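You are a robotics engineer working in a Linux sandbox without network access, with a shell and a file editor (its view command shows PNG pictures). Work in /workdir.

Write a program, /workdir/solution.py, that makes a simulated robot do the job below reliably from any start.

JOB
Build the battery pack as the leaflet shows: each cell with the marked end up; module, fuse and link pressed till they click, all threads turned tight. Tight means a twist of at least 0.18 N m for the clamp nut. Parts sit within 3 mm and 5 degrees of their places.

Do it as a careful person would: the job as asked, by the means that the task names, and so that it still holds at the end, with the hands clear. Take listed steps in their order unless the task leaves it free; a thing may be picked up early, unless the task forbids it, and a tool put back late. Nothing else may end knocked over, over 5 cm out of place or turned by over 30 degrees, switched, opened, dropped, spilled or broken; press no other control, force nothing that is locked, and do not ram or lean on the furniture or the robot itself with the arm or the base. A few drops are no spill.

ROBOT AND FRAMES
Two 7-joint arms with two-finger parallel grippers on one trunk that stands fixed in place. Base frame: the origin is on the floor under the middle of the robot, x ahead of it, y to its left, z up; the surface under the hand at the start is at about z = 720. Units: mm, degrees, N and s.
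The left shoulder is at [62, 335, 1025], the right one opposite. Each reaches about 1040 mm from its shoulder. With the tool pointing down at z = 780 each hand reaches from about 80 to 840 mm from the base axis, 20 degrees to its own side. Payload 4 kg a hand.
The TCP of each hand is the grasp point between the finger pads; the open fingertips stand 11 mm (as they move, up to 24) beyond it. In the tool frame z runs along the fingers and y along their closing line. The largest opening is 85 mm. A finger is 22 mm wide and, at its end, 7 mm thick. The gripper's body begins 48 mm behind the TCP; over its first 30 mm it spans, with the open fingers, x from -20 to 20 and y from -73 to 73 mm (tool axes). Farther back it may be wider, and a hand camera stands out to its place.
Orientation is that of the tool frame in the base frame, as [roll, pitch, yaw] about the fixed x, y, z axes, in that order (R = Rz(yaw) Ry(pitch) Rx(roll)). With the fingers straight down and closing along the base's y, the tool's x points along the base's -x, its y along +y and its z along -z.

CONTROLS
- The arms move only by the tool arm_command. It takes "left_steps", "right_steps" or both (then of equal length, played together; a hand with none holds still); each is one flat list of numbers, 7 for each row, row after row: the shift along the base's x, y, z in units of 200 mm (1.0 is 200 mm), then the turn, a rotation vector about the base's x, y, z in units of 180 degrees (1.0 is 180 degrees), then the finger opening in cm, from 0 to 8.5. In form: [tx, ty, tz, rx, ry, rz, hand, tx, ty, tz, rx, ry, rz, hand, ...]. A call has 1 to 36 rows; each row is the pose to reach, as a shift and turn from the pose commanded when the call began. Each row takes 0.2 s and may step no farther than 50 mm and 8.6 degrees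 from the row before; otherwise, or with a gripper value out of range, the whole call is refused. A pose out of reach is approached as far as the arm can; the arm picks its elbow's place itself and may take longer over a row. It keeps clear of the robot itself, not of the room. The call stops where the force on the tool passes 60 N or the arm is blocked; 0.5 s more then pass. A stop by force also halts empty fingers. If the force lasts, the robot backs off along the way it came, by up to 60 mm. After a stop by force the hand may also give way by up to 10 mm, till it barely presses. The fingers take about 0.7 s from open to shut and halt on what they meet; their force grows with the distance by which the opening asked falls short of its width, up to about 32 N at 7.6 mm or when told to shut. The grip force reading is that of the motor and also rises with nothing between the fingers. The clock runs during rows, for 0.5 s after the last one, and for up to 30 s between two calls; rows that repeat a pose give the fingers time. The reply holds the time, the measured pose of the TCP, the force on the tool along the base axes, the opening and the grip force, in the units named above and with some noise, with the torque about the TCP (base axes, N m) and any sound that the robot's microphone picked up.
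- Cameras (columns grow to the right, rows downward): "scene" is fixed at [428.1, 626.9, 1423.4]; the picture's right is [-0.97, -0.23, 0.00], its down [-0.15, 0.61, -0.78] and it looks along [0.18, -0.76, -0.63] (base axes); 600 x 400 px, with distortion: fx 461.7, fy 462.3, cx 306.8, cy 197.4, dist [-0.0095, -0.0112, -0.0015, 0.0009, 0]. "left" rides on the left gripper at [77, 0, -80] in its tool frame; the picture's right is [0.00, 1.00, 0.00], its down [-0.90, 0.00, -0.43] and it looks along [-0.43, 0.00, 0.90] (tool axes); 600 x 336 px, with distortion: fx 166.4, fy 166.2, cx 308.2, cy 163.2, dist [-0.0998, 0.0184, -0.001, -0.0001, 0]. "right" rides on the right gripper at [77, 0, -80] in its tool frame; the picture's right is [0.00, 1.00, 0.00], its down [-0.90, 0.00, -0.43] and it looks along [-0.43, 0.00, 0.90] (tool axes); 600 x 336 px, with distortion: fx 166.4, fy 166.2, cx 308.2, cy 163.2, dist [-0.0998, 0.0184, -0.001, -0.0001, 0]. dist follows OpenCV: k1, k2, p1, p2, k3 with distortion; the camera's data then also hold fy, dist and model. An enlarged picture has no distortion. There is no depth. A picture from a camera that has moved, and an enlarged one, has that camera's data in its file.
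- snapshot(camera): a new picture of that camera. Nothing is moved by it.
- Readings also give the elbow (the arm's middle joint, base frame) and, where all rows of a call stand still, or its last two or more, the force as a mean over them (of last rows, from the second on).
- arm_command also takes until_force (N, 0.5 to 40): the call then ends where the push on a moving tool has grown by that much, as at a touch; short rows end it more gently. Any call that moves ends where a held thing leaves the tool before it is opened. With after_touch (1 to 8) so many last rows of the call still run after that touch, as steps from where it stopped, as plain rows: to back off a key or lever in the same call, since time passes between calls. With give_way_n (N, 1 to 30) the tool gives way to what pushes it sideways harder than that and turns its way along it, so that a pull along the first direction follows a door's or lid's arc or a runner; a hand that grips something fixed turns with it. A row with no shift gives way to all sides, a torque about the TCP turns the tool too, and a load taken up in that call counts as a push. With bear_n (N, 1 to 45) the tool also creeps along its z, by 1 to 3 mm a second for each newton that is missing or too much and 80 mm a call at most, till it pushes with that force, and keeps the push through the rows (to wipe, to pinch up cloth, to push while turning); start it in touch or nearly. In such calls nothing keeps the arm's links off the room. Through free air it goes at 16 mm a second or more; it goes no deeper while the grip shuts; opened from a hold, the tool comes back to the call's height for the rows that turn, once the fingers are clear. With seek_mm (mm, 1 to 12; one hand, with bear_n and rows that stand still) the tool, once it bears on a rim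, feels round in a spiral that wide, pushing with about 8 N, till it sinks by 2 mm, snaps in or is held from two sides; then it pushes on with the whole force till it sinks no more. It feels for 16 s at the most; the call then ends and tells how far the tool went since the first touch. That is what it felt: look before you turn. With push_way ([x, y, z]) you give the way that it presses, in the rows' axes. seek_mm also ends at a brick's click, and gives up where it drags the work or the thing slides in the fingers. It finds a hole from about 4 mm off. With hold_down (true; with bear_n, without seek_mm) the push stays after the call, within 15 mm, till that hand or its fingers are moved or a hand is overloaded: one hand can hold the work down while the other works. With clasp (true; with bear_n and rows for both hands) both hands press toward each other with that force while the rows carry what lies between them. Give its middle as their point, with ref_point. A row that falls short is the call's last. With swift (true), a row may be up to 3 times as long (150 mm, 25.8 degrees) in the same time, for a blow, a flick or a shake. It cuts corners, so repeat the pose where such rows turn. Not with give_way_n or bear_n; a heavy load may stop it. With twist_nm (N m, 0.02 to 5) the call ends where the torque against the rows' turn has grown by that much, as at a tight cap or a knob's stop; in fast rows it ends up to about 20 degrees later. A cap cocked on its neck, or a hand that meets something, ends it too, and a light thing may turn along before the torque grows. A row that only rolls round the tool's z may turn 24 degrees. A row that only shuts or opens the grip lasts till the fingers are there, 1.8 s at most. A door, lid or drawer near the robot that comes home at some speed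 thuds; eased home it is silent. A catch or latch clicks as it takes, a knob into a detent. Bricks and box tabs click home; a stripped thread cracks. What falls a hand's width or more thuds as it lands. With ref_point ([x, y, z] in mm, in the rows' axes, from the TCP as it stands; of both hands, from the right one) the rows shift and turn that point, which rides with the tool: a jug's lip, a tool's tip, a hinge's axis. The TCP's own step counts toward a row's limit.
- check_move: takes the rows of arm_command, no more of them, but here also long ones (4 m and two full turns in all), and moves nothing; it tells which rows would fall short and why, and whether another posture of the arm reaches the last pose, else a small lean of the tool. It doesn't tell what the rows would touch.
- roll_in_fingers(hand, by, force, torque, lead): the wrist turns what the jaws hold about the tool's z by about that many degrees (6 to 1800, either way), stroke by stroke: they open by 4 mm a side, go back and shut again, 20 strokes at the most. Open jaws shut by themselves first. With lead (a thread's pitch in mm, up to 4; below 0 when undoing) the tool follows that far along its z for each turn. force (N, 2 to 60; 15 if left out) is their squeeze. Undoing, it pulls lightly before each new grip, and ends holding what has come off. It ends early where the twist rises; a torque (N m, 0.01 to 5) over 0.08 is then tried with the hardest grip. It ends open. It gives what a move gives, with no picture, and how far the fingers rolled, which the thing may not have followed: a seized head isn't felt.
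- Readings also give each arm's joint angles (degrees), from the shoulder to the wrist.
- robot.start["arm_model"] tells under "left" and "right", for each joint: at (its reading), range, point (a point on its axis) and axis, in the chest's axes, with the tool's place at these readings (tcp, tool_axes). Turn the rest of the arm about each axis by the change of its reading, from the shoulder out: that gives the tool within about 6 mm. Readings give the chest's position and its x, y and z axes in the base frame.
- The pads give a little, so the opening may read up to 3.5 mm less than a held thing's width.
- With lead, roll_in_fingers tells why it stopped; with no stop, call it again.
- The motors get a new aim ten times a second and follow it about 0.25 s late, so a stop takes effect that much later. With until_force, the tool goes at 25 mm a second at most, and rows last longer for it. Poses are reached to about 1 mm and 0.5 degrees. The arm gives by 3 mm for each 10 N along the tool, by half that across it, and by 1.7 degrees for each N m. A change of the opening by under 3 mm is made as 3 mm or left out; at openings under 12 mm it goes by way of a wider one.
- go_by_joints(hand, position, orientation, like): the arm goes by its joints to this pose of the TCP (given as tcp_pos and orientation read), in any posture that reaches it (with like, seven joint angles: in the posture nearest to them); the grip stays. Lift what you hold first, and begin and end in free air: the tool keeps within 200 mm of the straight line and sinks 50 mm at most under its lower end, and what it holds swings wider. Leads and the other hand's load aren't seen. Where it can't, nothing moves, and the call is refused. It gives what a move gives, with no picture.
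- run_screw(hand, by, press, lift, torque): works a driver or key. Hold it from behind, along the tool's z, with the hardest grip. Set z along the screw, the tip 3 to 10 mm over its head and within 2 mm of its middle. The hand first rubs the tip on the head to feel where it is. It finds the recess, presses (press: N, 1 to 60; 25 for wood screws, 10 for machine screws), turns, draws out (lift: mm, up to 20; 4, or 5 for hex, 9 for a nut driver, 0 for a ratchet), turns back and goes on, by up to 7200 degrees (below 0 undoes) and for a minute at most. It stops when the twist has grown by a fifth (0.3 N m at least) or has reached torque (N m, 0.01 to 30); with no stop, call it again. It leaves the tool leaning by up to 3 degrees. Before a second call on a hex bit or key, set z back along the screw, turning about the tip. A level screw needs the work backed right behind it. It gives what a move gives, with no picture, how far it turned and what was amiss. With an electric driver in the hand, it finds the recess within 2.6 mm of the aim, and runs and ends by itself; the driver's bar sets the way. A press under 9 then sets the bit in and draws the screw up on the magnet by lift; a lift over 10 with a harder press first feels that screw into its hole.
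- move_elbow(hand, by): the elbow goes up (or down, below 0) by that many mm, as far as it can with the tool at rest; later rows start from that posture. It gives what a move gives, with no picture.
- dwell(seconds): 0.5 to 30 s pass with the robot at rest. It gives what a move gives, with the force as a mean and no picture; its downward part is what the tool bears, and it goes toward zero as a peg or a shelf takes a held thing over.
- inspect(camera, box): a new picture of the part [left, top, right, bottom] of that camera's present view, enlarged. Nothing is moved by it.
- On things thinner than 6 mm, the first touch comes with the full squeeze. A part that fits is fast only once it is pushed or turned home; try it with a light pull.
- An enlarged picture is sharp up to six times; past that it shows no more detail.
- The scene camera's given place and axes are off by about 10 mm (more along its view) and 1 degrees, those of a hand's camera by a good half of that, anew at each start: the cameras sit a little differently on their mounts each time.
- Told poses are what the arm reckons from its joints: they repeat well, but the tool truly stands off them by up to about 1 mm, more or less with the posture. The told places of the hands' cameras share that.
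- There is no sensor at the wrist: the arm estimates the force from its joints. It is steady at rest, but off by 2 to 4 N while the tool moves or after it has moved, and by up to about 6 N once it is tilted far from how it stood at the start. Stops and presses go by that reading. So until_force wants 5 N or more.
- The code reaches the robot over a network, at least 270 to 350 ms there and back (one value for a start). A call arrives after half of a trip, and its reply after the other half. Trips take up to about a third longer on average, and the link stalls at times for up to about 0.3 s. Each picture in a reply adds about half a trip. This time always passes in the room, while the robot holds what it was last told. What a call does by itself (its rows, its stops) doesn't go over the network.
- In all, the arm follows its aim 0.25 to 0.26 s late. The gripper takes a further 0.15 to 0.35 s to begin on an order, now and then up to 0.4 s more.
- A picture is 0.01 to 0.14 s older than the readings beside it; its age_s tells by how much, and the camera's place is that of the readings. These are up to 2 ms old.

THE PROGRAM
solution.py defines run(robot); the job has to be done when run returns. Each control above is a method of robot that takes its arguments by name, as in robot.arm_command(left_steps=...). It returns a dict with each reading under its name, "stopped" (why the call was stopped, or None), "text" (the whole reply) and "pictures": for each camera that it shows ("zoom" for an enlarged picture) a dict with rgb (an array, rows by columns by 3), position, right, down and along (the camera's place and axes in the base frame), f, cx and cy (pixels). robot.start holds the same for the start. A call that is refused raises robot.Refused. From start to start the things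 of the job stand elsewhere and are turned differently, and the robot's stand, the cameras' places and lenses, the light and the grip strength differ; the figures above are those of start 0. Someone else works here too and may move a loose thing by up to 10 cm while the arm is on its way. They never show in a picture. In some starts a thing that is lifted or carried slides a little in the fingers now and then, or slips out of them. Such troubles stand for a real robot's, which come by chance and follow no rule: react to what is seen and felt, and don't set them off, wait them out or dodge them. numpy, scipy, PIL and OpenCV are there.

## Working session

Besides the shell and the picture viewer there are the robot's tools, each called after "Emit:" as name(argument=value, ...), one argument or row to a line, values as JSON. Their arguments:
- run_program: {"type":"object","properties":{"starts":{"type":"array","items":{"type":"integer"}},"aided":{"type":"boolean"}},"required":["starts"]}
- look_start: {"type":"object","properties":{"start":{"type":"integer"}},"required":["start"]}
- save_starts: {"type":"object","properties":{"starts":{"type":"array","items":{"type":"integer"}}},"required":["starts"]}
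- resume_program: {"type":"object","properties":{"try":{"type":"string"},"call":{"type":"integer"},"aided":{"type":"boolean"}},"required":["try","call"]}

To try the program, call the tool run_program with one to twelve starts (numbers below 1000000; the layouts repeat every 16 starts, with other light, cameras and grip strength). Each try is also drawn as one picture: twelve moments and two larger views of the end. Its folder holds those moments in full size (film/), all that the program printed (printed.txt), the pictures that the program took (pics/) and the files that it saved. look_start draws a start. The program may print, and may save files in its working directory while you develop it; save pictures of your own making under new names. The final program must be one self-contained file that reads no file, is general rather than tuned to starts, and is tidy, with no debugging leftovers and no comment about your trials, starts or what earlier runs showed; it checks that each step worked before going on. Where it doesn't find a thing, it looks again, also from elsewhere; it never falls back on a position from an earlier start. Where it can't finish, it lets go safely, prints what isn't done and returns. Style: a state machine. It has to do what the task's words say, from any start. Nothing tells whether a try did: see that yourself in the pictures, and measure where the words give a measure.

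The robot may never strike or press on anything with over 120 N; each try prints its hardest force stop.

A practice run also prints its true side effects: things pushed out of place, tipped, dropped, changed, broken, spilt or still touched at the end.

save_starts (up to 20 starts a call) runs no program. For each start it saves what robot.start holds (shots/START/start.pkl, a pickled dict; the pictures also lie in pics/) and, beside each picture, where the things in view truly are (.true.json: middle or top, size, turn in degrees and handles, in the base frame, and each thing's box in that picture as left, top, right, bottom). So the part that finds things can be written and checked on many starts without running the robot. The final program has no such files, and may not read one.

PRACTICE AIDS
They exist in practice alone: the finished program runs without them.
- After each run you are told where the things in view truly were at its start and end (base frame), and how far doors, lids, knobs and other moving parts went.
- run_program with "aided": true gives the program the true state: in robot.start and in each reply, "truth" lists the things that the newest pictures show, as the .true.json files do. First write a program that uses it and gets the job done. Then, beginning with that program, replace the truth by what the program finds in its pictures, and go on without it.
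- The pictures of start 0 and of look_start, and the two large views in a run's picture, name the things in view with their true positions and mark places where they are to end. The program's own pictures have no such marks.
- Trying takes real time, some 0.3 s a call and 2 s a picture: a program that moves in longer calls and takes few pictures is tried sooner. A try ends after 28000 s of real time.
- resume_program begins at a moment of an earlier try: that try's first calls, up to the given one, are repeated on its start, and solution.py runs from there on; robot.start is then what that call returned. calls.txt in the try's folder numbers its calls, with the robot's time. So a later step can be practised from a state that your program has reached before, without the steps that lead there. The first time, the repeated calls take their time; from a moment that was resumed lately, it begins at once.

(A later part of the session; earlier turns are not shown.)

```bash
cd /workdir; cat src/a_base.py src/b_parts.py src/c_view.py
```

```text
"""Builds the battery pack with two arms, guided by their hand cameras.

Lengths are in mm, angles in degrees, forces in N. A pose is a 4 x 4 matrix. The cradle's frame
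lies in the middle of its label: x points from the sockets to the cells, y along the row, z up.
"""
import itertools
import re
from collections import Counter
from dataclasses import dataclass, field, replace
from functools import cached_property

import cv2
import numpy as np
from numpy.linalg import inv, norm
from scipy.optimize import least_squares
from scipy.spatial import cKDTree
from scipy.spatial.transform import Rotation

TABLE = 720.0
UP = np.array([0.0, 0.0, 1.0])
NO_POINTS = np.zeros((0, 3))


class Setback(Exception):
    """A step did not work; the state machine looks round and tries again."""


# ---------------------------------------------------------------- geometry

def frame(x=0.0, y=0.0, z=0.0, roll=0.0, pitch=0.0, yaw=0.0):
    pose = np.eye(4)
    pose[:3, :3] = Rotation.from_euler("xyz", [roll, pitch, yaw], degrees=True).as_matrix()
    pose[:3, 3] = x, y, z
    return pose


def pointing(point, yaw=0.0, lean=0.0):
    """Tool pose with the fingers down; a positive lean lowers the camera's side."""
    return frame(*point, pitch=180 - lean, yaw=yaw)


def apply(pose, points):
    return np.asarray(points, float) @ pose[:3, :3].T + pose[:3, 3]


def shifted(pose, shift):
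    pose = pose.copy()
    pose[:3, 3] += shift
    return pose


def stepped(pose, step):
    """The pose shifted by step[:3] and turned about its own origin by the rotation vector step[3:]."""
    pose = shifted(pose, step[:3])
    pose[:3, :3] = cv2.Rodrigues(np.radians(np.asarray(step[3:], float)))[0] @ pose[:3, :3]
    return pose


def step_between(start, end):
    turn = Rotation.from_matrix(end[:3, :3] @ start[:3, :3].T).as_rotvec(degrees=True)
    return np.r_[end[:3, 3] - start[:3, 3], turn]


def unit(vectors):
    return vectors / np.maximum(norm(vectors, axis=-1, keepdims=True), 1e-9)


def dot(a, b):
    return np.sum(a * b, axis=-1)


def angle(a, b):
    return np.degrees(np.arccos(np.clip(dot(unit(a), unit(b)), -1, 1)))


def angle_about(axis, a, b):
    return np.degrees(np.arctan2(dot(axis, np.cross(a, b)), dot(a, b)))


def heading(pose):
    return np.degrees(np.arctan2(pose[1, 0], pose[0, 0]))


def spaced(low, high, gap):
    return np.linspace(low, high, int(np.ceil((high - low) / gap)) + 1)


def grid(*axes):
    return np.stack(np.meshgrid(*axes, indexing="ij"), -1).reshape(-1, len(axes)).astype(float)


def sample(items, most):
    return items[np.random.default_rng(0).permutation(len(items))[:most]]


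def excess(value, start, span):
    """A penalty that begins at start and is 1 a span further on."""
    return np.maximum((value - start) / span, 0) ** 2


# ---------------------------------------------------------------- the gripper's shape

def tip_length(opening):
    """How far the fingertips stand beyond the TCP."""
    return np.interp(opening, [0, 20, 40, 60, 85], [24.3, 24.3, 22.8, 19.0, 11.0])


def gripper_boxes(opening, stroke=0.0):
    """Low and high corners of boxes round the gripper as it shuts by the stroke; the pads come first."""
    tip, inner = tip_length(opening - stroke), opening / 2
    finger = [[(-11, inner - stroke / 2, tip - 38), (11, inner + 7.5, tip)],
              [(-7, inner, tip - 38), (7, inner + 12.5, tip - 6.5)],
              [(-14.5, inner, tip - 50), (14.5, inner + 32, tip - 38)],
              [(-20, max(inner - 8, 0), -50), (20, inner + 20, tip - 44)],
              [(-8, inner, -88), (8, max(63, inner + 34), tip - 50)]]
    both = [box for (x0, y0, z0), (x1, y1, z1) in finger
            for box in ([(x0, y0, z0), (x1, y1, z1)], [(x0, -y1, z0), (x1, -y0, z1)])]
    body = [[(-20, -42, -100), (20, 42, -48)], [(-38, -38, -140), (38, 38, -100)],
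            [(-46, -46, -310), (46, 46, -140)], [(-55, -25, -118), (-20, 25, -82)],
            [(20, -21, -118), (98, 21, -83)], [(35, -47, -165), (80, 47, -140)]]
    return np.array(both + body, float)


def gripper_points(opening):
    return np.vstack([grid(*[spaced(low, high, 8) for low, high in box.T]) for box in gripper_boxes(opening)])


def bounds(points):
    """The box round the points, as a list of one box."""
    return np.array([[points.min(axis=0), points.max(axis=0)]])


def box_corners(boxes):
    picks = np.array(list(itertools.product((0, 1), repeat=3)))
    return boxes[:, picks, np.arange(3)].reshape(-1, 3)


def box_distance(boxes, points):
    """The smallest distance between any box and any point; negative inside."""
    if not len(points):
        return np.inf
    beyond = np.maximum(boxes[:, None, 0] - points, points - boxes[:, None, 1])
    return (norm(np.maximum(beyond, 0), axis=2) + np.minimum(beyond.max(axis=2), 0)).min()


def crosses(boxes, eye, points):
    """Which lines of sight from the eye to the points pass through a box."""
    rays = np.where(np.abs(points - eye) < 1e-6, 1e-6, points - eye)
    cuts = (boxes[:, None] - eye) / rays[None, :, None]
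    enter, leave = cuts.min(axis=2).max(axis=2), cuts.max(axis=2).min(axis=2)
    return ((enter < leave) & (enter < 1) & (leave > 0)).any(axis=0)


# ---------------------------------------------------------------- the parts' shapes

# Hue range, saturation range and value range of each colour once the mat has its known tint.
COLOURS = {
    "red": ((-20, 11), (0.42, 1), (0.1, 2)), "orange": ((11, 33), (0.6, 1), (0.2, 2)),
    "yellow": ((40, 66), (0.6, 1), (0.07, 2)), "wood": ((22, 50), (0.25, 0.6), (0.25, 2)),
    "green": ((95, 175), (0.28, 1), (0.1, 2)), "blue": ((216, 243), (0.4, 1), (0.16, 2)),
    "purple": ((246, 295), (0.3, 1), (0.12, 2)), "mat": ((190, 228), (0.2, 0.5), (0.33, 2)),
    "pale": ((-60, 300), (0, 0.2), (0.36, 2)), "dark": ((-60, 300), (0, 1), (0, 0.3)),
}
COLOUR_CODE = {name: code for code, name in enumerate(COLOURS, 1)}
VIVID = [COLOUR_CODE[name] for name in ("red", "orange", "yellow", "green", "blue", "purple")]
MAT_TINT = np.array([110.0, 140.0, 165.0])


class Solid:
    """An upright convex prism of one colour."""

    def __init__(self, outline, bottom, top, colour):
        self.outline, self.bottom, self.top, self.colour = np.array(outline, float), bottom, top, colour
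        self.corners = np.array([(*point, z) for z in (bottom, top) for point in self.outline])
        self.sides = np.roll(self.outline, -1, axis=0) - self.outline
        flanks = unit(np.c_[self.sides[:, 1], -self.sides[:, 0]])
        self.normals = np.vstack([np.c_[flanks, np.zeros(len(flanks))], UP, -UP])
        self.offsets = np.r_[dot(flanks, self.outline), top, -bottom]

    def depth(self, points):
        """How deep the points lie in the solid; negative outside."""
        return (self.offsets - points @ self.normals.T).min(axis=1)

    def entry(self, eye, rays):
        """After how many of its lengths each ray from the eye enters the solid; infinite if it misses."""
        slope = rays @ self.normals.T
        cuts = (self.offsets - self.normals @ eye) / np.where(np.abs(slope) < 1e-9, 1e-9, slope)
        enter, leave = np.where(slope < 0, cuts, 0).max(axis=1), np.where(slope < 0, np.inf, cuts).min(axis=1)
        return np.where(enter < leave, enter, np.inf)

    def grazed(self, eye, rays):
        """Whether each ray from the eye meets the solid so slantwise that this mirrors what lies beyond."""
        points = eye + np.minimum(self.entry(eye, rays), 1e3)[:, None] * rays
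        faces = np.argmin(self.offsets - points @ self.normals.T, axis=1)
        return (self.depth(points) > -0.01) & (dot(self.normals[faces], unit(rays)) > -0.3)

    def skin(self, gap, inset=0.0):
        """Points on the surface with their normals, at least inset from the rims."""
        lengths = np.r_[0, np.cumsum(norm(self.sides, axis=1))]
        along = spaced(0, lengths[-1], gap)[:-1] + inset if inset or len(self.sides) > 4 else np.concatenate(
            [spaced(low, high, gap)[:-1] for low, high in zip(lengths, lengths[1:])])
        side = np.minimum(np.searchsorted(lengths, along, "right") - 1, len(self.sides) - 1)
        rim = self.outline[side] + unit(self.sides[side]) * (along - lengths[side])[:, None]
        heights = spaced(self.bottom + inset, self.top - inset, gap) if self.top - self.bottom >= 2 * inset else []
        face = grid(*[spaced(low + inset, max(high - inset, low + inset), gap)
                      for low, high in zip(self.outline.min(axis=0), self.outline.max(axis=0))])
        face = face[(self.offsets[:-2] - face @ self.normals[:-2, :2].T).min(axis=1) > inset - 0.01]
        layers = [(rim, z, self.normals[side]) for z in heights]
        layers += [(face, self.top, [UP] * len(face)), (face, self.bottom, [-UP] * len(face))]
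        return (np.vstack([np.c_[flat, np.full(len(flat), z)] for flat, z, _ in layers]),
                np.vstack([np.reshape(normals, (-1, 3)) for _, _, normals in layers]))


def block(length, width, bottom, top, colour, x=0.0, y=0.0):
    corners = np.array([(-1, -1), (1, -1), (1, 1), (-1, 1)]) * (length / 2, width / 2)
    return Solid(corners + (x, y), bottom, top, colour)


def rod(diameter, bottom, top, colour, x=0.0, y=0.0):
    turns = np.radians(np.arange(0, 360, 15))
    return Solid(np.c_[np.cos(turns), np.sin(turns)] * diameter / 2 + (x, y), bottom, top, colour)


@dataclass(eq=False)
class Kind:
    """What a part looks like. Its frame has z up when it is built in; the first solid is its body."""
    name: str
    solids: list
    period: float = 180.0                       # it is the same after this turn about z; 0 if it is round
    holes: list = field(default_factory=list)   # upright holes, as solids
    gap: float = 4.0                            # spacing of the points whose colours are compared
    buried: float = -np.inf                     # below this level it may be hidden in a hole
    rests: list = field(default_factory=list)   # how it is found lying: pitch, and height over the table
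    lookalikes: list = field(default_factory=lambda: [np.eye(4)])   # turns that leave its outline the same
    pins: bool = False                          # whether the solids after its body are pins

    @property
    def colour(self):
        return self.solids[0].colour

    @cached_property
    def corners(self):
        return np.vstack([solid.corners for solid in self.solids])

    @cached_property
    def points(self):
        """Points all over the part, for keeping the gripper clear of it."""
        return np.vstack([solid.skin(4.0)[0] for solid in self.solids])

    @cached_property
    def spots(self):
        """Points of known colour on the outside, their normals and their colour codes."""
        found = []
        for solid in (solid for solid in self.solids if solid.colour):
            points, normals = solid.skin(min(self.gap, np.ptp(solid.corners, axis=0).max() / 5), 1.5)
            covered = [other.depth(points + normals * 0.3) > 0 for other in self.solids if other is not solid]
            covered += [hole.depth(points) > -1.5 for hole in self.holes]
            keep = ~np.any(covered + [np.zeros(len(points), bool)], axis=0)
            found.append(np.c_[points, normals, np.full(len(points), COLOUR_CODE[solid.colour])][keep])
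        found = np.vstack(found)
        return found[:, :3], found[:, 3:6], found[:, 6].astype(int)

    @cached_property
    def halo(self):
        """Points a little way off the body, where its colour must not show when seen across their normals."""
        points, normals = self.solids[0].skin(2 * self.gap)
        points = points + 6 * normals
        keep = np.all([solid.depth(points) < -3 for solid in self.solids if solid.colour], axis=0)
        if self.size[2] < 2:
            return points[keep & (normals[:, 2] == 0)], normals[keep & (normals[:, 2] == 0)] * 0.55
        return points[keep], normals[keep]

    @cached_property
    def spins(self):
        return np.array([frame(yaw=yaw) for yaw in np.arange(0, 360, self.period or 15)])

    @cached_property
    def size(self):
        return np.ptp(self.solids[0].corners, axis=0)

    @property
    def long(self):
        return bool(self.size[1] > 100)

    def colours_along(self, eye, rays):
        """The code of the colour that each ray from the eye meets first; 0 for none. Pins mirror their body."""
        entries = [np.full(len(rays), 1e9)] + [solid.entry(eye, rays) for solid in self.solids]
        codes = [COLOUR_CODE.get(self.colour if self.pins else solid.colour, 0) for solid in self.solids]
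        return np.array([0] + codes)[np.argmin(entries, axis=0)]

    def turns(self, pitch):
        """The ways in which it can lie with this pitch, as far as they look different."""
        if not self.period and pitch % 180 == 0:
            return [frame(pitch=pitch)]
        step = 4 if self.long else 15
        return [frame(pitch=pitch, yaw=yaw) for yaw in range(0, 180 if self.period == 180 else 360, step)]

    def clearance(self, pose):
        """How far its lowest point lies under its origin."""
        return -(self.corners @ pose[2, :3]).min()

    @cached_property
    def falls(self):
        """How it may lie after a fall, on the table or on other things: heights, and the turns to try at each."""
        pitches = np.arange(-180, 180, 30) if self.long or self.period == 360 else np.arange(0, 181, 18)
        lowest = {pitch: self.clearance(frame(pitch=pitch)) for pitch in pitches}
        return [(height, [turn for pitch in pitches if -4 < height - lowest[pitch] < 32 for turn in self.turns(pitch)])
                for height in np.arange(min(lowest.values()), 46, 6.5)]


SLOT_Y = (np.arange(8) - 3.5) * 24.0
POSTS = (-107.0, 107.0)
ROW_X, POST_TOP, BLOCK_TOP, PLATE = 22.0, 79.0, 24.0, 12.0

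CRADLE = Kind("cradle", period=360, gap=7, solids=[
    *[block(12, 21, -0.1, 0.1, "red", 0, y) for y in SLOT_Y[1::2]],
    *[block(0.2, 21, 8, 20, "red", 8, y) for y in SLOT_Y[1::2]],
    block(14, 26, 0, 10.8, "yellow", -25, -75), block(14, 36, 0, 12.6, None, -25, -12),
    block(11, 36, 0, 7.7, None, -25, 60), block(90, 240, -PLATE, -0.1, "dark", 2),
    block(28, 196, 0, BLOCK_TOP, None, ROW_X + 0.1),
    *[rod(5.8, 0, POST_TOP, None, ROW_X, y) for y in POSTS]])
CELL = Kind(
    "cell", period=0, gap=5, buried=-12, rests=[(0, 32.5), (0, 38.5), (180, 32.5), (180, 38.5)],
    solids=[rod(18.4, -23, 23, "green"), rod(18.4, 23, 30, "red"), rod(18.4, -30, -23, "dark"),
            rod(18.4, 30, 31.5, "green"), rod(18.4, -32.3, -30, "green"), rod(15.3, 31.5, 31.7, "red"),
            rod(6.4, 31.7, 32.5, None), rod(13.8, -32.5, -32.3, "pale")])
CLAMP = Kind(
    "clamp", gap=9, rests=[(0, 12.5)],
    solids=[block(26.8, 231.6, -2.5, 0, "orange"), block(26, 194.5, -12.7, -2.5, "orange")],
    holes=[*[rod(11, -13, 0, None, 0, y) for y in SLOT_Y], *[rod(7.2, -3, 0, None, 0, y) for y in POSTS]])
STRIP = Kind(
    "contact strip", gap=7, rests=[(0, 4.5), (0, 14), (-24, 10.5), (24, 10.5), (-42, 10), (42, 10)],
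    solids=[block(26.2, 231.8, -0.1, 0, "green"), block(26, 231.6, -1.6, -0.1, None), block(20, 15, 0, 12, "pale"),
            *[block(10, 34, 0, 0.1, None, 0, y) for y in (-72, -24, 24, 72)],
            *[rod(6, -4.5, -1.6, None, 0, y) for y in SLOT_Y]],
    holes=[rod(7.2, -1.6, 0, None, 0, y) for y in POSTS])
NUT = Kind(
    "nut", period=0, rests=[(0, 9.7)],
    solids=[rod(25.5, -4.8, 4.8, "purple"), rod(12, -9.8, -4.8, None)], holes=[rod(6.7, -10, 5, None)])
MODULE = Kind(
    "guard module", period=360, gap=3, rests=[(0, 8.3), (-35, 8.5), (35, 8.5)], lookalikes=[frame(), frame(yaw=180)],
    solids=[block(24, 46, -1.6, 0, "blue"), block(17, 24, 0, 9.1, None, 0, -6), block(17, 24, 9.1, 9.2, "pale", 0, -6),
            Solid([(-12, 23), (-12, 14), (-3, 23)], 0, 0.1, "pale"), block(5, 29.5, -8.4, -1.6, None)])
FUSE = Kind(
    "fuse", rests=[(90, 4.5)], lookalikes=[frame(), frame(roll=180)], pins=True,
    solids=[block(8.6, 28.6, -9.4, 9.4, "red"), *[block(0.8, 8, -20.5, -9.4, None, 0, y) for y in (-8, 8)]])
LINK = Kind(
    "link", rests=[(90, 6)], lookalikes=[frame(roll=roll) for roll in (0, 90, 180, 270)], pins=True,
    solids=[block(11.2, 21.4, -10.5, 10.5, "yellow"), *[rod(3.6, -20.5, -10.5, None, 0, y) for y in (-5.5, 5.5)]])

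# ---------------------------------------------------------------- pictures

HIDDEN = 255


def picture_pose(picture):
    pose = np.eye(4)
    axes = np.array([picture["right"], picture["down"], picture["along"]]).T
    pose[:3, :3], pose[:3, 3] = Rotation.from_matrix(axes).as_matrix(), picture["position"]
    return pose


class Camera:
    """A hand camera: where it is said to sit, the measured correction to that, and its colour cast."""

    def __init__(self, picture, tool):
        self.f, self.centre = picture["f"], np.array([picture["cx"], picture["cy"]])
        self.distortion = picture["dist"][:2]
        self.size = np.array(picture["rgb"].shape[1::-1], float)
        self.told = inv(tool) @ picture_pose(picture)
        self.correction = np.eye(4)
        self.gain = np.ones(3)
        self.offset = np.eye(4)     # the true tool in the frame that its arm reckons
        self.rise = 0.0             # and how much higher that arm stands

    def true_tool(self, told):
        return shifted(told @ self.offset, UP * self.rise)

    @property
    def on_tool(self):
        return self.told @ self.correction

    def box_round(self, tool, points):
        local = apply(inv(tool @ self.on_tool), points)
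        flat = np.clip(local[:, :2] / np.maximum(local[:, 2:], 1), -2, 2)
        radius = np.minimum(dot(flat, flat), 4)[:, None]
        pixels = self.centre + self.f * flat * (1 + self.distortion[0] * radius + self.distortion[1] * radius ** 2)
        low, high = np.clip(pixels.min(axis=0), 0, self.size), np.clip(pixels.max(axis=0), 0, self.size)
        half = np.clip((high - low) / 2 + 2, self.size / 12, self.size / 2)
        middle = np.clip((low + high) / 2, half, self.size - half)
        return np.clip(np.r_[middle - half, middle + half], 0, np.r_[self.size, self.size])


class View:
    """An undistorted picture, with the pose and the opening of the hand that took it."""

    def __init__(self, picture, camera, opening):
        self.rgb, self.f, self.centre = picture["rgb"], picture["f"], np.array([picture["cx"], picture["cy"]])
        self.camera, self.told, self.opening = camera, picture_pose(picture), opening

    @property
    def tool(self):
        return self.camera.true_tool(self.told @ inv(self.camera.told))

    @property
    def pose(self):
        return self.tool @ self.camera.on_tool

    def project(self, points):
        pose = self.pose
        local = (points - pose[:3, 3]) @ pose[:3, :3]
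        return self.centre + self.f * local[..., :2] / np.maximum(local[..., 2:], 1e-3)

    def shows(self, points, margin=0.0):
        """Which points lie in the picture, or no more than margin outside it."""
        half = np.array(self.rgb.shape[1::-1]) / 2
        depth = (points - self.pose[:3, 3]) @ self.pose[:3, 2]
        outside = (np.abs(self.project(points) - half) - half).max(axis=1)
        return (depth > 30) & (outside * depth < margin * self.f)

    @cached_property
    def colours(self):
        """The colour code of each pixel; 0 for none of the known ones, HIDDEN behind the fingers."""
        tinted = cv2.GaussianBlur(self.rgb.astype(np.float32), (0, 0), 0.7) * np.float32(self.camera.gain / 255)
        hsv = cv2.cvtColor(tinted, cv2.COLOR_RGB2HSV)
        hsv[..., 0] = (hsv[..., 0] + 60) % 360 - 60
        codes = np.zeros(hsv.shape[:2], np.uint8)
        for name, ranges in reversed(COLOURS.items()):
            codes[cv2.inRange(hsv, *np.transpose(ranges)) > 0] = COLOUR_CODE[name]
        for box in gripper_boxes(self.opening)[:6] + [[-1.0] * 3, [1.0] * 3]:
            pixels = self.project(apply(self.tool, box_corners(box[None])))
            cv2.fillConvexPoly(codes, cv2.convexHull(pixels.round().astype(np.int32)), HIDDEN)
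        return np.pad(codes[1:-1, 1:-1], 1, constant_values=HIDDEN)

    def refresh(self):
        """To be called when the camera's calibration has changed."""
        self.__dict__.pop("colours", None)

    def colour_at(self, pixels):
        height, width = self.colours.shape
        return self.colours[np.clip(pixels[..., 1] + 0.5, 0, height - 1).astype(int),
                            np.clip(pixels[..., 0] + 0.5, 0, width - 1).astype(int)]

    def rgb_at(self, pixels):
        return cv2.remap(self.rgb, pixels.astype(np.float32), None, cv2.INTER_LINEAR).astype(np.float32)


def balance_colours(camera, views):
    """Sets the camera's gains so that the mat, the commonest bluish thing on the bench, has its tint."""
    bench = grid(spaced(500, 760, 6), spaced(-350, 300, 6), [TABLE])
    seen = np.vstack([view.rgb_at(view.project(bench)[None])[0] for view in views])
    seen = seen[seen.sum(axis=1) > 120]
    blueness = (seen[:, 2] - seen[:, 0]) / seen.sum(axis=1)
    camera.gain = MAT_TINT / np.median(seen[blueness > np.median(blueness)], axis=0)
```

```bash
cd /workdir; cat src/c_vision.py src/c_zbench.py
```

```text
# ---------------------------------------------------------------- finding things in pictures

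def likeness(kind, views, turn, places, most=400):
    """How well the part, so turned, fits the views at each of these places: about 1 at best."""
    points, normals, codes = kind.spots
    points, normals, halo, halo_normals = (apply(turn, each) for each in (points, normals, *kind.halo))
    chosen = sample(np.flatnonzero((points[:, 2] > kind.buried) & (normals[:, 2] > -0.9)), most)
    points, normals, codes = points[chosen], normals[chosen], codes[chosen]
    halo, halo_normals = sample(halo, most // 2), sample(halo_normals, most // 2)
    groups = 1.0 * (codes[:, None] == np.unique(codes))
    credit, seen = np.zeros((2, len(places), groups.shape[1]))
    spill, around = np.zeros((2, len(places)))
    for view in views:
        shown = view.shows(places, margin=np.ptp(points, axis=0).max() / 2)
        toward = unit(view.pose[:3, 3] - places[shown])
        colours = view.colour_at(view.project(places[shown, None] + points))
        weights = np.maximum(toward @ normals.T - 0.15, 0) * (colours != HIDDEN)
        credit[shown] += (weights * ((colours == codes) - 0.5 * (colours == COLOUR_CODE["mat"]))) @ groups
        seen[shown] += weights @ groups
        colours = view.colour_at(view.project(places[shown, None] + halo))
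        weights = (np.abs(toward @ halo_normals.T) < 0.5) & (colours != HIDDEN)
        spill[shown] += (weights & (colours == COLOUR_CODE[kind.colour])).sum(axis=1)
        around[shown] += weights.sum(axis=1)
    shares = np.sqrt(seen)
    return dot(shares, credit / (seen + 0.5)) / (shares.sum(axis=1) + 0.1) - 0.8 * spill / (around + 1)


def likeness_at(kind, views, pose):
    return likeness(kind, views, shifted(pose, -pose[:3, 3]), pose[None, :3, 3])[0]


def coloured_places(colour, views, places, margin):
    """Those places near which the colour shows in a fair share of the views."""
    votes, voters = np.zeros((2, len(places)))
    offsets = grid([-margin, 0, margin], [-margin, 0, margin], [0])
    for view in views:
        shown = np.flatnonzero(view.shows(places))
        colours = view.colour_at(view.project(places[shown, None] + offsets))
        votes[shown] += (colours == COLOUR_CODE[colour]).any(axis=1)
        voters[shown] += (colours != HIDDEN).all(axis=1)
    return places[votes > 0.45 * voters]


def search(kind, views, area, rests, most=1, floors=0.0):
    """The likeliest poses, well apart, with their likeness.

    A rest is a height over the table with the turns to try there. The floors tell how high each place is filled.
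    """
    found = []
    for height, turns in rests:
        places = np.c_[area, np.full(len(area), TABLE + height)][np.full(len(area), height) > floors]
        places = coloured_places(kind.colour, views, places, 0.42 * kind.size[0])
        rough = sample(places, 20000 // len(turns))
        if len(places):
            scores = np.array([likeness(kind, views, turn, rough, 50) for turn in turns])
            leads = np.argsort(-scores, axis=None)[:15 + 6 * most]
            for which in np.unique(leads // len(rough)):
                near = cKDTree(rough[leads[leads // len(rough) == which] % len(rough)]).query(places)[0] < 14
                found += [(score, shifted(turns[which], place))
                          for score, place in zip(likeness(kind, views, turns[which], places[near]), places[near])]
    best = []
    for score, pose in sorted(found, key=lambda entry: -entry[0]):
        if len(best) < most and all(norm(pose[:2, 3] - other[:2, 3]) > 17 for _, other in best):
            best.append((score, pose))
    return best


def outline_points(kind, solid, pose, view):
    """Points where a vivid colour ends on the outline of one solid of a part.

    Returns the points, the directions out of that colour in the picture, and the colour's codes.
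    """
    pixels = view.project(apply(pose, solid.corners))
    starts = cv2.convexHull(pixels.astype(np.float32), returnPoints=False).ravel()
    ends = np.roll(starts, -1)
    sides = pixels[ends] - pixels[starts]
    lengths = np.r_[0, np.cumsum(norm(solid.corners[ends] - solid.corners[starts], axis=1))]
    along = spaced(0.4, lengths[-1] - 0.4, max(lengths[-1] / 160, 1.2))
    side = np.searchsorted(lengths, along) - 1
    share = ((along - lengths[side]) / np.diff(lengths)[side])[:, None]
    points = solid.corners[starts[side]] * (1 - share) + solid.corners[ends[side]] * share
    outward = unit(sides[side, ::-1] * [1, -1])
    outward *= np.sign(dot(outward, pixels[starts[side]] - pixels.mean(axis=0)))[:, None]
    camera = inv(pose) @ view.pose
    eye, aside = camera[:3, 3], 0.4 * outward @ camera[:3, :2].T
    inner, outer = kind.colours_along(eye, np.vstack([points - aside, points + aside]) - eye).reshape(2, -1)
    within = points - 3 * aside
    mirrored = solid.grazed(eye, within - eye) & (view.colour_at(view.project(apply(pose, within))) != inner)
    keep = (inner == COLOUR_CODE[solid.colour]) & (outer != inner) & ~mirrored
    if COLOUR_CODE[solid.colour] not in VIVID:
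        inner, outward, keep = outer, -outward, keep & np.isin(outer, VIVID)
    return apply(pose, points[keep]), outward[keep], inner[keep]


def outlines(kind, views, pose):
    """Each view that has any of the part's outline, with the points, directions and colours of that."""
    found = []
    for view in views:
        pieces = [outline_points(kind, solid, pose, view) for solid in kind.solids if solid.colour]
        found.append((view, *map(np.concatenate, zip(*pieces))))
    return [outline for outline in found if len(outline[1])]


def find_edges(view, points, outward, codes, reach):
    """Where its colour ends, within reach of each outline point.

    Returns the points that could be seen, the normals of the planes from the camera through their
    edges, and which of them had an edge.
    """
    scale = view.f / norm(points.mean(axis=0) - view.pose[:3, 3])
    band = int(np.clip(round(scale), 2, 5))
    offsets = np.arange(-int(reach * scale) - 2 * band, int(reach * scale) + 2 * band + 1)
    centres = view.project(points)
    colours = view.colour_at(centres[:, None] + offsets[:, None] * outward[:, None])
    sums = [np.cumsum(mask, axis=1) for mask in (colours == codes[:, None], colours == HIDDEN)]
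    inner, middle, outer = sums[0][:, :-2 * band], sums[0][:, band:-band], sums[0][:, 2 * band:]
    fall = (2 * middle - inner - outer) / band * (sums[1][:, 2 * band:] == sums[1][:, :-2 * band])
    cuts = offsets[band:-band] + 0.5
    best = np.argmax(fall - 0.3 * np.abs(cuts) / cuts[-1], axis=1)
    edges = centres + cuts[best, None] * outward
    profile = view.rgb_at(edges[:, None] + np.linspace(-2.5, 2.5, 11)[:, None] * outward[:, None])
    contrast = profile[:, :1] - profile[:, -1:]
    inside = np.clip(dot(profile - profile[:, -1:], contrast) / (dot(contrast, contrast) + 1), 0, 1)
    edges += (inside.sum(axis=1) / 2 - 2.75)[:, None] * outward
    planes = unit(np.c_[outward, -dot(outward, edges - view.centre) / view.f] @ view.pose[:3, :3].T)
    found = fall.max(axis=1) > 0.7
    seen = found | (view.colour_at(centres) != HIDDEN)
    return points[seen], planes[seen], found[seen]


def snap_outline(kind, views, guess, spread):
    """Of many poses spread round the guess, the one with most of its outline near an edge of its colour."""
    pose, best = guess, np.zeros(6)
    for narrowing, band in ((1.0, 1.3), (0.35, 0.9), (0.12, 0.6)):
        tries = np.vstack([best, best + narrowing * np.random.default_rng(0).normal(size=(1200, 6))])
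        steps, found = (tries - best) @ spread, outlines(kind, views, pose)
        every = 1 + sum(len(outline[1]) for outline in found) // 300
        hits = [np.zeros((len(steps), 1))]
        for view, *outline in found:
            points, outward, codes = (each[::every] for each in outline)
            pixels = view.project(points + steps[:, None, :3] + np.cross(np.radians(steps[:, None, 3:]), points - pose[:3, 3]))
            across = outward * max(band * view.f / norm(pose[:3, 3] - view.pose[:3, 3]), 1.5)
            inner, outer = view.colour_at(pixels - across), view.colour_at(pixels + across)
            hits.append((inner == codes) & (outer != codes) & (outer != HIDDEN))
        winner = np.argmax(np.hstack(hits).mean(axis=1) - 0.012 * dot(tries, tries))
        pose, best = stepped(pose, steps[winner]), tries[winner]
    return pose


def fit_outline(kind, views, guess, play, axes=np.eye(3), reach=2.0):
    """Moves the part till its outlines lie on the edges in the views.

    play tells how far the guess may be off, along and about the given axes. Returns the pose and the
    share of the visible outline that lies on an edge.
    """
    spread = np.kron(np.eye(2), axes.T) * np.array(play, float)[:, None]
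    pose, prior, share = snap_outline(kind, views, guess, spread), inv(spread).T, 0.0
    for reach in np.maximum(reach * np.array([1, 1, 0.6, 0.35, 0.2]), 1.2):
        rows = [np.zeros((0, 8))]
        for view, *outline in outlines(kind, views, pose):
            points, planes, found = find_edges(view, *outline, reach)
            levers = np.radians(np.cross(points - pose[:3, 3], planes))
            rows.append(np.c_[planes, levers, dot(planes, view.pose[:3, 3] - points), found])
        rows = np.vstack(rows)
        slopes, gaps = rows[rows[:, 7] > 0, :6], rows[rows[:, 7] > 0, 6]
        if len(gaps) < 8:
            return pose, 0.0
        step, moved = np.zeros(6), step_between(guess, pose)
        for width in reach * np.array([0.8, 0.4, 0.25]):
            weights = np.sqrt(160 * len(views) / max(len(gaps), 60) / (1 + ((gaps - slopes @ step) / width) ** 2))
            step = np.linalg.lstsq(np.vstack([slopes * weights[:, None], prior]),
                                   np.r_[gaps * weights, -prior @ moved], rcond=None)[0]
        pose, share = stepped(pose, step), np.sum(np.abs(gaps - slopes @ step) < 0.8) / len(rows)
    return pose, share


def stands_at(kind, views, pose):
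    """Whether the views show the part at this pose, not leaning."""
    lean = 0.1 if kind.long else 2
    found, share = fit_outline(kind, views, pose, [1.5, 1.5, 1, lean, lean, 1.5])
    step = step_between(pose, found)
    return share > (0.62 if len(views) == 1 else 0.45) and norm(step[:2]) < 4.5 and norm(step[3:5]) < 7


def pin_contrast(kind, views, pose):
    """How clearly a part's pins stand out from what lies beside them: 0 to 1."""
    contrasts = [np.zeros(1)]
    for view, pin in itertools.product(views, kind.solids[1:] if kind.pins else []):
        aside = np.ptp(pin.outline[:, 1]) / 2 + 1.8
        points = grid([0], pin.outline[:, 1].mean() + [-aside, 0, aside], spaced(pin.bottom + 2.5, pin.top - 2, 1))
        eye = apply(inv(pose), view.pose[:3, 3])
        hidden = kind.solids[0].entry(eye, points - eye) < 1
        pixels = view.project(apply(pose, points))
        seen = ~(hidden | (view.colour_at(pixels) == HIDDEN)).reshape(3, -1).any(axis=0)
        left, middle, right = view.rgb_at(pixels.reshape(3, -1, 2))
        contrasts.append(np.sqrt(np.maximum(dot(middle - left, middle - right), 0))[seen])
    return min(np.concatenate(contrasts).mean() / 60, 1)


def fit_part(kind, views, guess, play, reach=2.0):
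    """Fits a lying part and finds which way round it lies. Returns its pose, likeness and share of outline."""
    pose, share = fit_outline(kind, views, guess, play, reach=reach)
    if len(kind.lookalikes) > 1:
        pose = max((pose @ turn for turn in kind.lookalikes),
                   key=lambda pose: likeness_at(kind, views, pose) + pin_contrast(kind, views, pose))
    return pose, likeness_at(kind, views, pose), share


# ---------------------------------------------------------------- the cradle's label

LABEL_HEIGHT = TABLE + PLATE
LABEL_CORNERS = grid([-14, 14], [-104, 104], [0, 22])
MARKS = [(slot % 2 == 1, pose) for slot, y in enumerate(SLOT_Y)
         for pose in (frame(0, y, 0), frame(8.1, y, 13.8, pitch=-90))]
MARK_CORNERS = np.vstack([apply(pose, grid([-6, 6], [-12, 12], [0])) for _, pose in MARKS])
ROW_BOX = np.array([[(8.5, -116, 0), (36, 116, 70)]])
FINGERTIPS = np.array([(11, 46.7, 8.6), (11, -46.7, 8.6)])
ROUND_FINGERTIPS = grid([11], [-68, 68], [-28, 28])
FINE = 0.25     # spacing of the samples in which marks are looked for


def readable_marks(camera, tool, screens):
    """How much of the label shows from this tool pose in the cradle's frame: 0 to 8.

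    A screen is a frame that rides on the tool, with the boxes in it that block the view.
    """
    eye = tool @ camera.on_tool
    local = apply(inv(eye), MARK_CORNERS)
    clear = np.all(np.abs(local[:, :2]) < (1.2, 0.85) * local[:, 2:], axis=1)
    for pose, boxes in [(np.eye(4), ROW_BOX)] + [(tool @ pose, boxes) for pose, boxes in screens]:
        clear &= ~crosses(boxes, apply(inv(pose), eye[:3, 3]), apply(inv(pose), MARK_CORNERS))
    facing = [angle(eye[:3, 3] - pose[:3, 3], pose[:3, 2]) < 60 for _, pose in MARKS]
    return (clear.reshape(-1, 4).all(axis=1) & facing).reshape(-1, 2).any(axis=1).sum()


def summit(profile):
    """Where a profile peaks, in samples from its middle; NaN if it does so at one of its ends."""
    at = np.argmax(profile)
    if not 0 < at < len(profile) - 1:
        return np.nan
    low, top, high = profile[at - 1:at + 2]
    return at - (len(profile) - 1) / 2 + (low - high) / (2 * (low - 2 * top + high) - 1e-9)


def flat_patch(length, width):
    """Points that cover a rectangle, as rows and columns."""
    x, y = np.meshgrid(spaced(-length / 2, length / 2, FINE), spaced(-width / 2, width / 2, FINE), indexing="ij")
    return np.stack([x, y, 0 * x], -1)


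def read_marks(view, cradle):
    """The middles of the label's plus and minus marks: in the cradle's frame and in the picture."""
    patch, mark_patch = flat_patch(27, 36), flat_patch(14, 23)
    u, v = np.abs(mark_patch[..., 0]), np.abs(mark_patch[..., 1])
    minus = (v < 4) & (u < 1) | (v > 10.7) | (u > 6.2)
    found = []
    for plus, mark in MARKS:
        pose = cradle @ mark
        sight, covered = view.pose[:3, 3] - pose[:3, 3], view.colour_at(view.project(apply(pose, mark_patch[::8, ::8])))
        if angle(sight, pose[:3, 2]) > 68 or np.any(covered == HIDDEN):
            continue
        shape = (minus | plus & (v < 1) & (u < 4.3)).astype(np.float32)
        shape = cv2.GaussianBlur(shape, (0, 0), 0.8 * norm(sight) / view.f / FINE)
        match = cv2.matchTemplate(view.rgb_at(view.project(apply(pose, patch))).min(axis=2), shape, cv2.TM_CCOEFF_NORMED)
        shift = FINE * np.array([summit(match.max(axis=1)), summit(match.max(axis=0)), 0])
        if match.max() > 0.6 and np.isfinite(shift).all():
            found.append(np.r_[mark[:3, 3], view.project(apply(pose, shift))])
    return np.reshape(found, (-1, 5))


def read_fingertips(views):
    """The tips of the light stripes on the open pads: in the tool frame and in the first of the views."""
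    def colours(tip, patch):
        return np.array([view.rgb_at(view.project(apply(view.tool @ frame(*tip, pitch=-90), patch))) for view in views])

    stripe, asides, changes = (np.abs(flat_patch(1, 9)[:1, :, 1]) < 3.1).astype(np.float32), [], []
    for tip in FINGERTIPS:
        flanks = np.minimum(colours(tip, flat_patch(12, 21) - (17, 0, 0)).min(axis=3).mean(axis=(0, 1)), 110)
        asides.append(FINE * summit(cv2.matchTemplate(flanks[None], stripe, cv2.TM_CCOEFF_NORMED)[0]))
        ends = colours(tip, flat_patch(17, 3) + (0, np.nan_to_num(asides[-1]), 0)).mean(axis=2)
        changes.append(norm(ends[:, 3:] - ends[:, :-3], axis=2).max(axis=0))
    first = np.argmax(np.max(changes, axis=0) > 0.4 * np.max(changes))
    near = np.abs(np.arange(len(changes[0])) - first - 2) < 7
    steps = np.array([(0, aside, FINE * summit(change * near)) for aside, change in zip(asides, changes)])
    if not np.isfinite(steps).all():
        raise Setback("the fingertips could not be made out")
    return np.c_[FINGERTIPS, views[0].project(apply(views[0].tool, FINGERTIPS + steps))]


def sight_label(view, near):
    """Looks for the label round this pose. Returns the cradle's rough pose and the marks, or None."""
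    area = near[:2, 3] + grid(spaced(-21, 21, 3), spaced(-21, 21, 3))
    turns = [frame(yaw=heading(near) + turn) for turn in spaced(-6, 6, 2)]
    found = [pose for score, pose in search(CRADLE, [view], area, [(near[2, 3] - TABLE, turns)]) if score > 0.35]
    found += [snap_outline(CRADLE, [view], pose, np.diag([3, 4, 0, 0, 0, 1.5])) for pose in found]
    marks, pose = max(((read_marks(view, pose), pose) for pose in [near] + found), key=lambda pair: len(pair[0]))
    if len(marks) < 3:
        return None
    pose = fit_label(view, marks, pose, rise=10)
    marks = read_marks(view, pose)
    return (pose, marks) if len(marks) >= 4 and np.ptp(marks[:, 1]) > 70 else None


def unmistakable(sighting):
    """Whether so much of the label was read that it cannot have been taken for itself two slots further on."""
    return bool(sighting) and np.ptp(sighting[1][:, 1]) > 130


def misses(view, pose, marks):
    """How far the marks of a thing at this pose lie from where they were read, in units of their accuracy."""
    points = apply(pose, marks[:, :3])
    scale = norm(view.pose[:3, 3] - points, axis=1)[:, None] / view.f
    return ((view.project(points) - marks[:, 3:]) * scale).ravel() / 0.08


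def fit_label(view, marks, guess, rise=0.7):
    """The cradle's pose from the marks in one view; rise tells how far the guess may be off in height."""
    def residuals(x):
        return np.r_[misses(view, frame(*x[:3], yaw=x[3]), marks), (x[2] - guess[2, 3]) / rise]

    x = least_squares(residuals, np.r_[guess[:3, 3], heading(guess)], loss="soft_l1").x
    return frame(*x[:3], yaw=x[3])


def fit_camera(camera, sightings, guess, tip_views=()):
    """Finds the camera's place on its tool, and the tool's on its arm. Returns the cradle's pose.

    It takes views of the label, in each of which the arm is a little off, and of the fingertips.
    """
    tips = read_fingertips(tip_views) if tip_views else None
    spread = np.repeat([1.5, 8, 0.5] + [0.5, 0.1] * len(sightings), 3)

    def residuals(x):
        pose, steps = frame(*x[:3], yaw=x[3]), x[7:].reshape(-1, 6)
        camera.offset, camera.correction = frame(*x[4:7]), stepped(np.eye(4), steps[0])
        seen = [misses(view, stepped(pose, step), marks) for (view, marks), step in zip(sightings, steps[1:])]
        seen += [misses(view, view.tool, tips) for view in tip_views[:1]]
        return np.r_[np.concatenate(seen), (x[2] - LABEL_HEIGHT) / 0.7, x[4:] / spread]

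    start = np.r_[guess[:2, 3], LABEL_HEIGHT, heading(guess), 0, 0, 0, step_between(np.eye(4), camera.correction)]
    x = least_squares(residuals, np.r_[start, np.zeros(6 * len(sightings))], loss="soft_l1").x
    left = np.abs(residuals(x))
    if np.median(left) > 2 or left[-len(spread):].max() > 6:
        raise Setback("the views of the label do not agree")
    return frame(*x[:3], yaw=x[3])


# ---------------------------------------------------------------- the bench and what lies on it

@dataclass(eq=False)
class Part:
    kind: Kind
    pose: np.ndarray

    @property
    def points(self):
        return apply(self.pose, self.kind.points)

    @property
    def plain_to_see(self):
        """Whether the wide views place it well enough, as they do a standing cell."""
        return self.kind is CELL and rest_near(CELL, self.pose) is not None

    @property
    def top(self):
        """The middle of its highest part."""
        corners = apply(self.pose, self.kind.corners)
        highest = corners[corners[:, 2] > corners[:, 2].max() - 1]
        return (highest.min(axis=0) + highest.max(axis=0)) / 2 + UP * np.ptp(highest[:, 2]) / 2


def count_colours(views, points, *groups):
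    """For each group of colours, in how many views each point shows one of them."""
    colours = np.array([np.where(view.shows(points), view.colour_at(view.project(points)), HIDDEN) for view in views])
    return [np.isin(colours, [COLOUR_CODE[name] for name in group]).sum(axis=0) for group in groups]


class Bench:
    """The blue mat, the boards that stand behind it, and the wooden things on and beside it."""

    def __init__(self, views, cradle):
        xs, ys = spaced(380, 920, 4), spaced(-760, 680, 4)
        floor = grid(xs, ys, [TABLE])
        blue, other = count_colours(views, floor, ["mat"], ["pale", "green"])
        mask = cv2.morphologyEx((blue > other).reshape(len(xs), -1).astype(np.uint8), cv2.MORPH_OPEN, np.ones((3, 3)))
        _, patches, sizes, _ = cv2.connectedComponentsWithStats(mask)
        self.mat = floor[(sizes[patches.ravel(), cv2.CC_STAT_AREA] > 250) & (mask.ravel() > 0)]
        if len(self.mat) < 1500:
            raise Setback("the mat was not seen")
        middle, sides, turn = cv2.minAreaRect(self.mat[:, :2].astype(np.float32))
        self.pose = frame(*middle, TABLE, yaw=(turn + 45) % 90 - 45)
        self.half = np.sort(sides) / 2 + 2
        boards = grid([self.half[0] + 18], spaced(-700, 700, 8), spaced(0, 280, 8))
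        boards[:, 0] += np.minimum(0.3 * boards[:, 2], 32)
        self.boards, self.wood = apply(self.pose, boards), self.wooden_things(views, cradle)
        self.covered = NO_POINTS      # points under which something may lie unseen

    def area(self, gap, front, back, left, right):
        """Points all over the mat and these margins round it."""
        across, along = self.half
        points = grid(spaced(-across - front, across + back, gap), spaced(-along - right, along + left, gap), [0])
        return apply(self.pose, points)[:, :2]

    def search_area(self, kind, wide):
        """Where to look for a kind of part; the next mat to the right is as green as cells and strip."""
        beside = 110 * wide
        right = 0 if kind.colour == "green" else 130 + beside
        return self.area(5 if kind.long else 3, 15 + 25 * wide, (-25 if kind.long else 5) + 30 * wide, 15 + beside, right)

    def wooden_things(self, views, cradle):
        """Fills the room that looks wooden from all sides; only beside the mat is any of it tall."""
        columns, layers = self.area(2.5, 20, 10, 20, 170), []
        columns = columns[cKDTree(cradle.points[:, :2]).query(columns)[0] > 4]
        beside = apply(inv(self.pose), np.c_[columns, np.zeros(len(columns))])[:, 1] < -self.half[1] - 10
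        for height in (4, 12.5, 19, 24.5, 42, 56, 70, 85, 100):
            points = np.c_[columns, np.full(len(columns), TABLE + height)]
            wood, blue, other = count_colours(views, points, ["wood"], ["mat"],
                                              ["green", "pale", "red", "yellow", "orange"])
            solid = (wood > 1 + 4 * blue + np.where(beside, 3, 0.7) * other) & (beside | (height < 35))
            solid[solid] = cKDTree(columns[solid]).query_ball_point(columns[solid], 6, return_length=True) > 5
            columns, beside = columns[solid], beside[solid]
            layers.append(points[solid])
        return np.vstack(layers)

    def make_room(self, parts):
        """The shaded sides of a link look wooden, and a strip hides what it lies on."""
        for part in parts:
            if part.kind is LINK:
                self.wood = self.wood[cKDTree(part.points).query(self.wood)[0] > 4.5]
            if part.kind is STRIP:
                self.covered = part.points

    def carve(self, view):
        """Drops the supposed wood through which a close view sees something blue."""
        self.wood = self.wood[count_colours([view], self.wood, ["mat", "blue"])[0] == 0]


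def level_play(kind, pose, shift, turn):
    """Play along the table and about the vertical, unless such a turn would not show."""
    return [shift, shift, 0.1, 0.05, 0.05, turn if kind.period or abs(pose[2, 2]) < 0.98 else 0.05]


def rest_near(kind, pose):
    """The pose set exactly into one of the part's usual rests, or None if it does not lie nearly so."""
    for pitch, height in kind.rests:
        yaw = heading(pose @ frame(yaw=90)) - 90
        rest = frame(*pose[:2, 3], TABLE + height, pitch=pitch, yaw=yaw)
        tilt = angle(pose[:3, 2], rest[:3, 2]) if not kind.period else norm(step_between(pose, rest)[3:])
        if abs(pose[2, 3] - rest[2, 3]) < 3 and tilt < (5 if pitch % 90 else 10):
            return rest
    return None


def resting_play(kind, pose):
    """How far a lying part may be from where the search has it; only some parts are found leaning."""
    if rest_near(kind, pose) is None:
        return [6, 6, 4, 10, 10, 10]
    return [6, 6, 3, 8, 8, 8] if any(pitch % 90 for pitch, _ in kind.rests) else level_play(kind, pose, 6, 8)


def settled(kind, pose):
    rest = None if kind.long else rest_near(kind, pose)
    return pose if rest is None else rest


def skyline(parts, area, radius=6.0):
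    """How high over the table the parts reach near each place of the area."""
    points, heights = np.vstack([part.points for part in parts]), np.zeros(len(area))
    for level in range(4, 80, 4):
        distances = cKDTree(points[points[:, 2] > TABLE + level, :2]).query(area, distance_upper_bound=radius)[0]
        heights[distances < radius] = level + 4
    return heights


def find_loose(kind, views, area, rests, known, most):
    """The likeliest parts of a kind that lie in one of these rests and clear of the known ones, with scores."""
    found = []
    for _, guess in search(kind, views, area, rests, most, skyline(known, area)):
        pose, score, share = fit_part(kind, views, guess, resting_play(kind, guess), reach=12 if kind.long else 5)
        oddness = abs(pose[2, 2] ** 2 - np.cos(np.radians(kind.rests[0][0])) ** 2)
        if score > 0.28 and share > 0.1 and pose[2, 3] > TABLE + skyline(known, pose[None, :2, 3], 3)[0] - 2:
            found.append((score + share - 0.2 * oddness, Part(kind, pose)))
    return found
```

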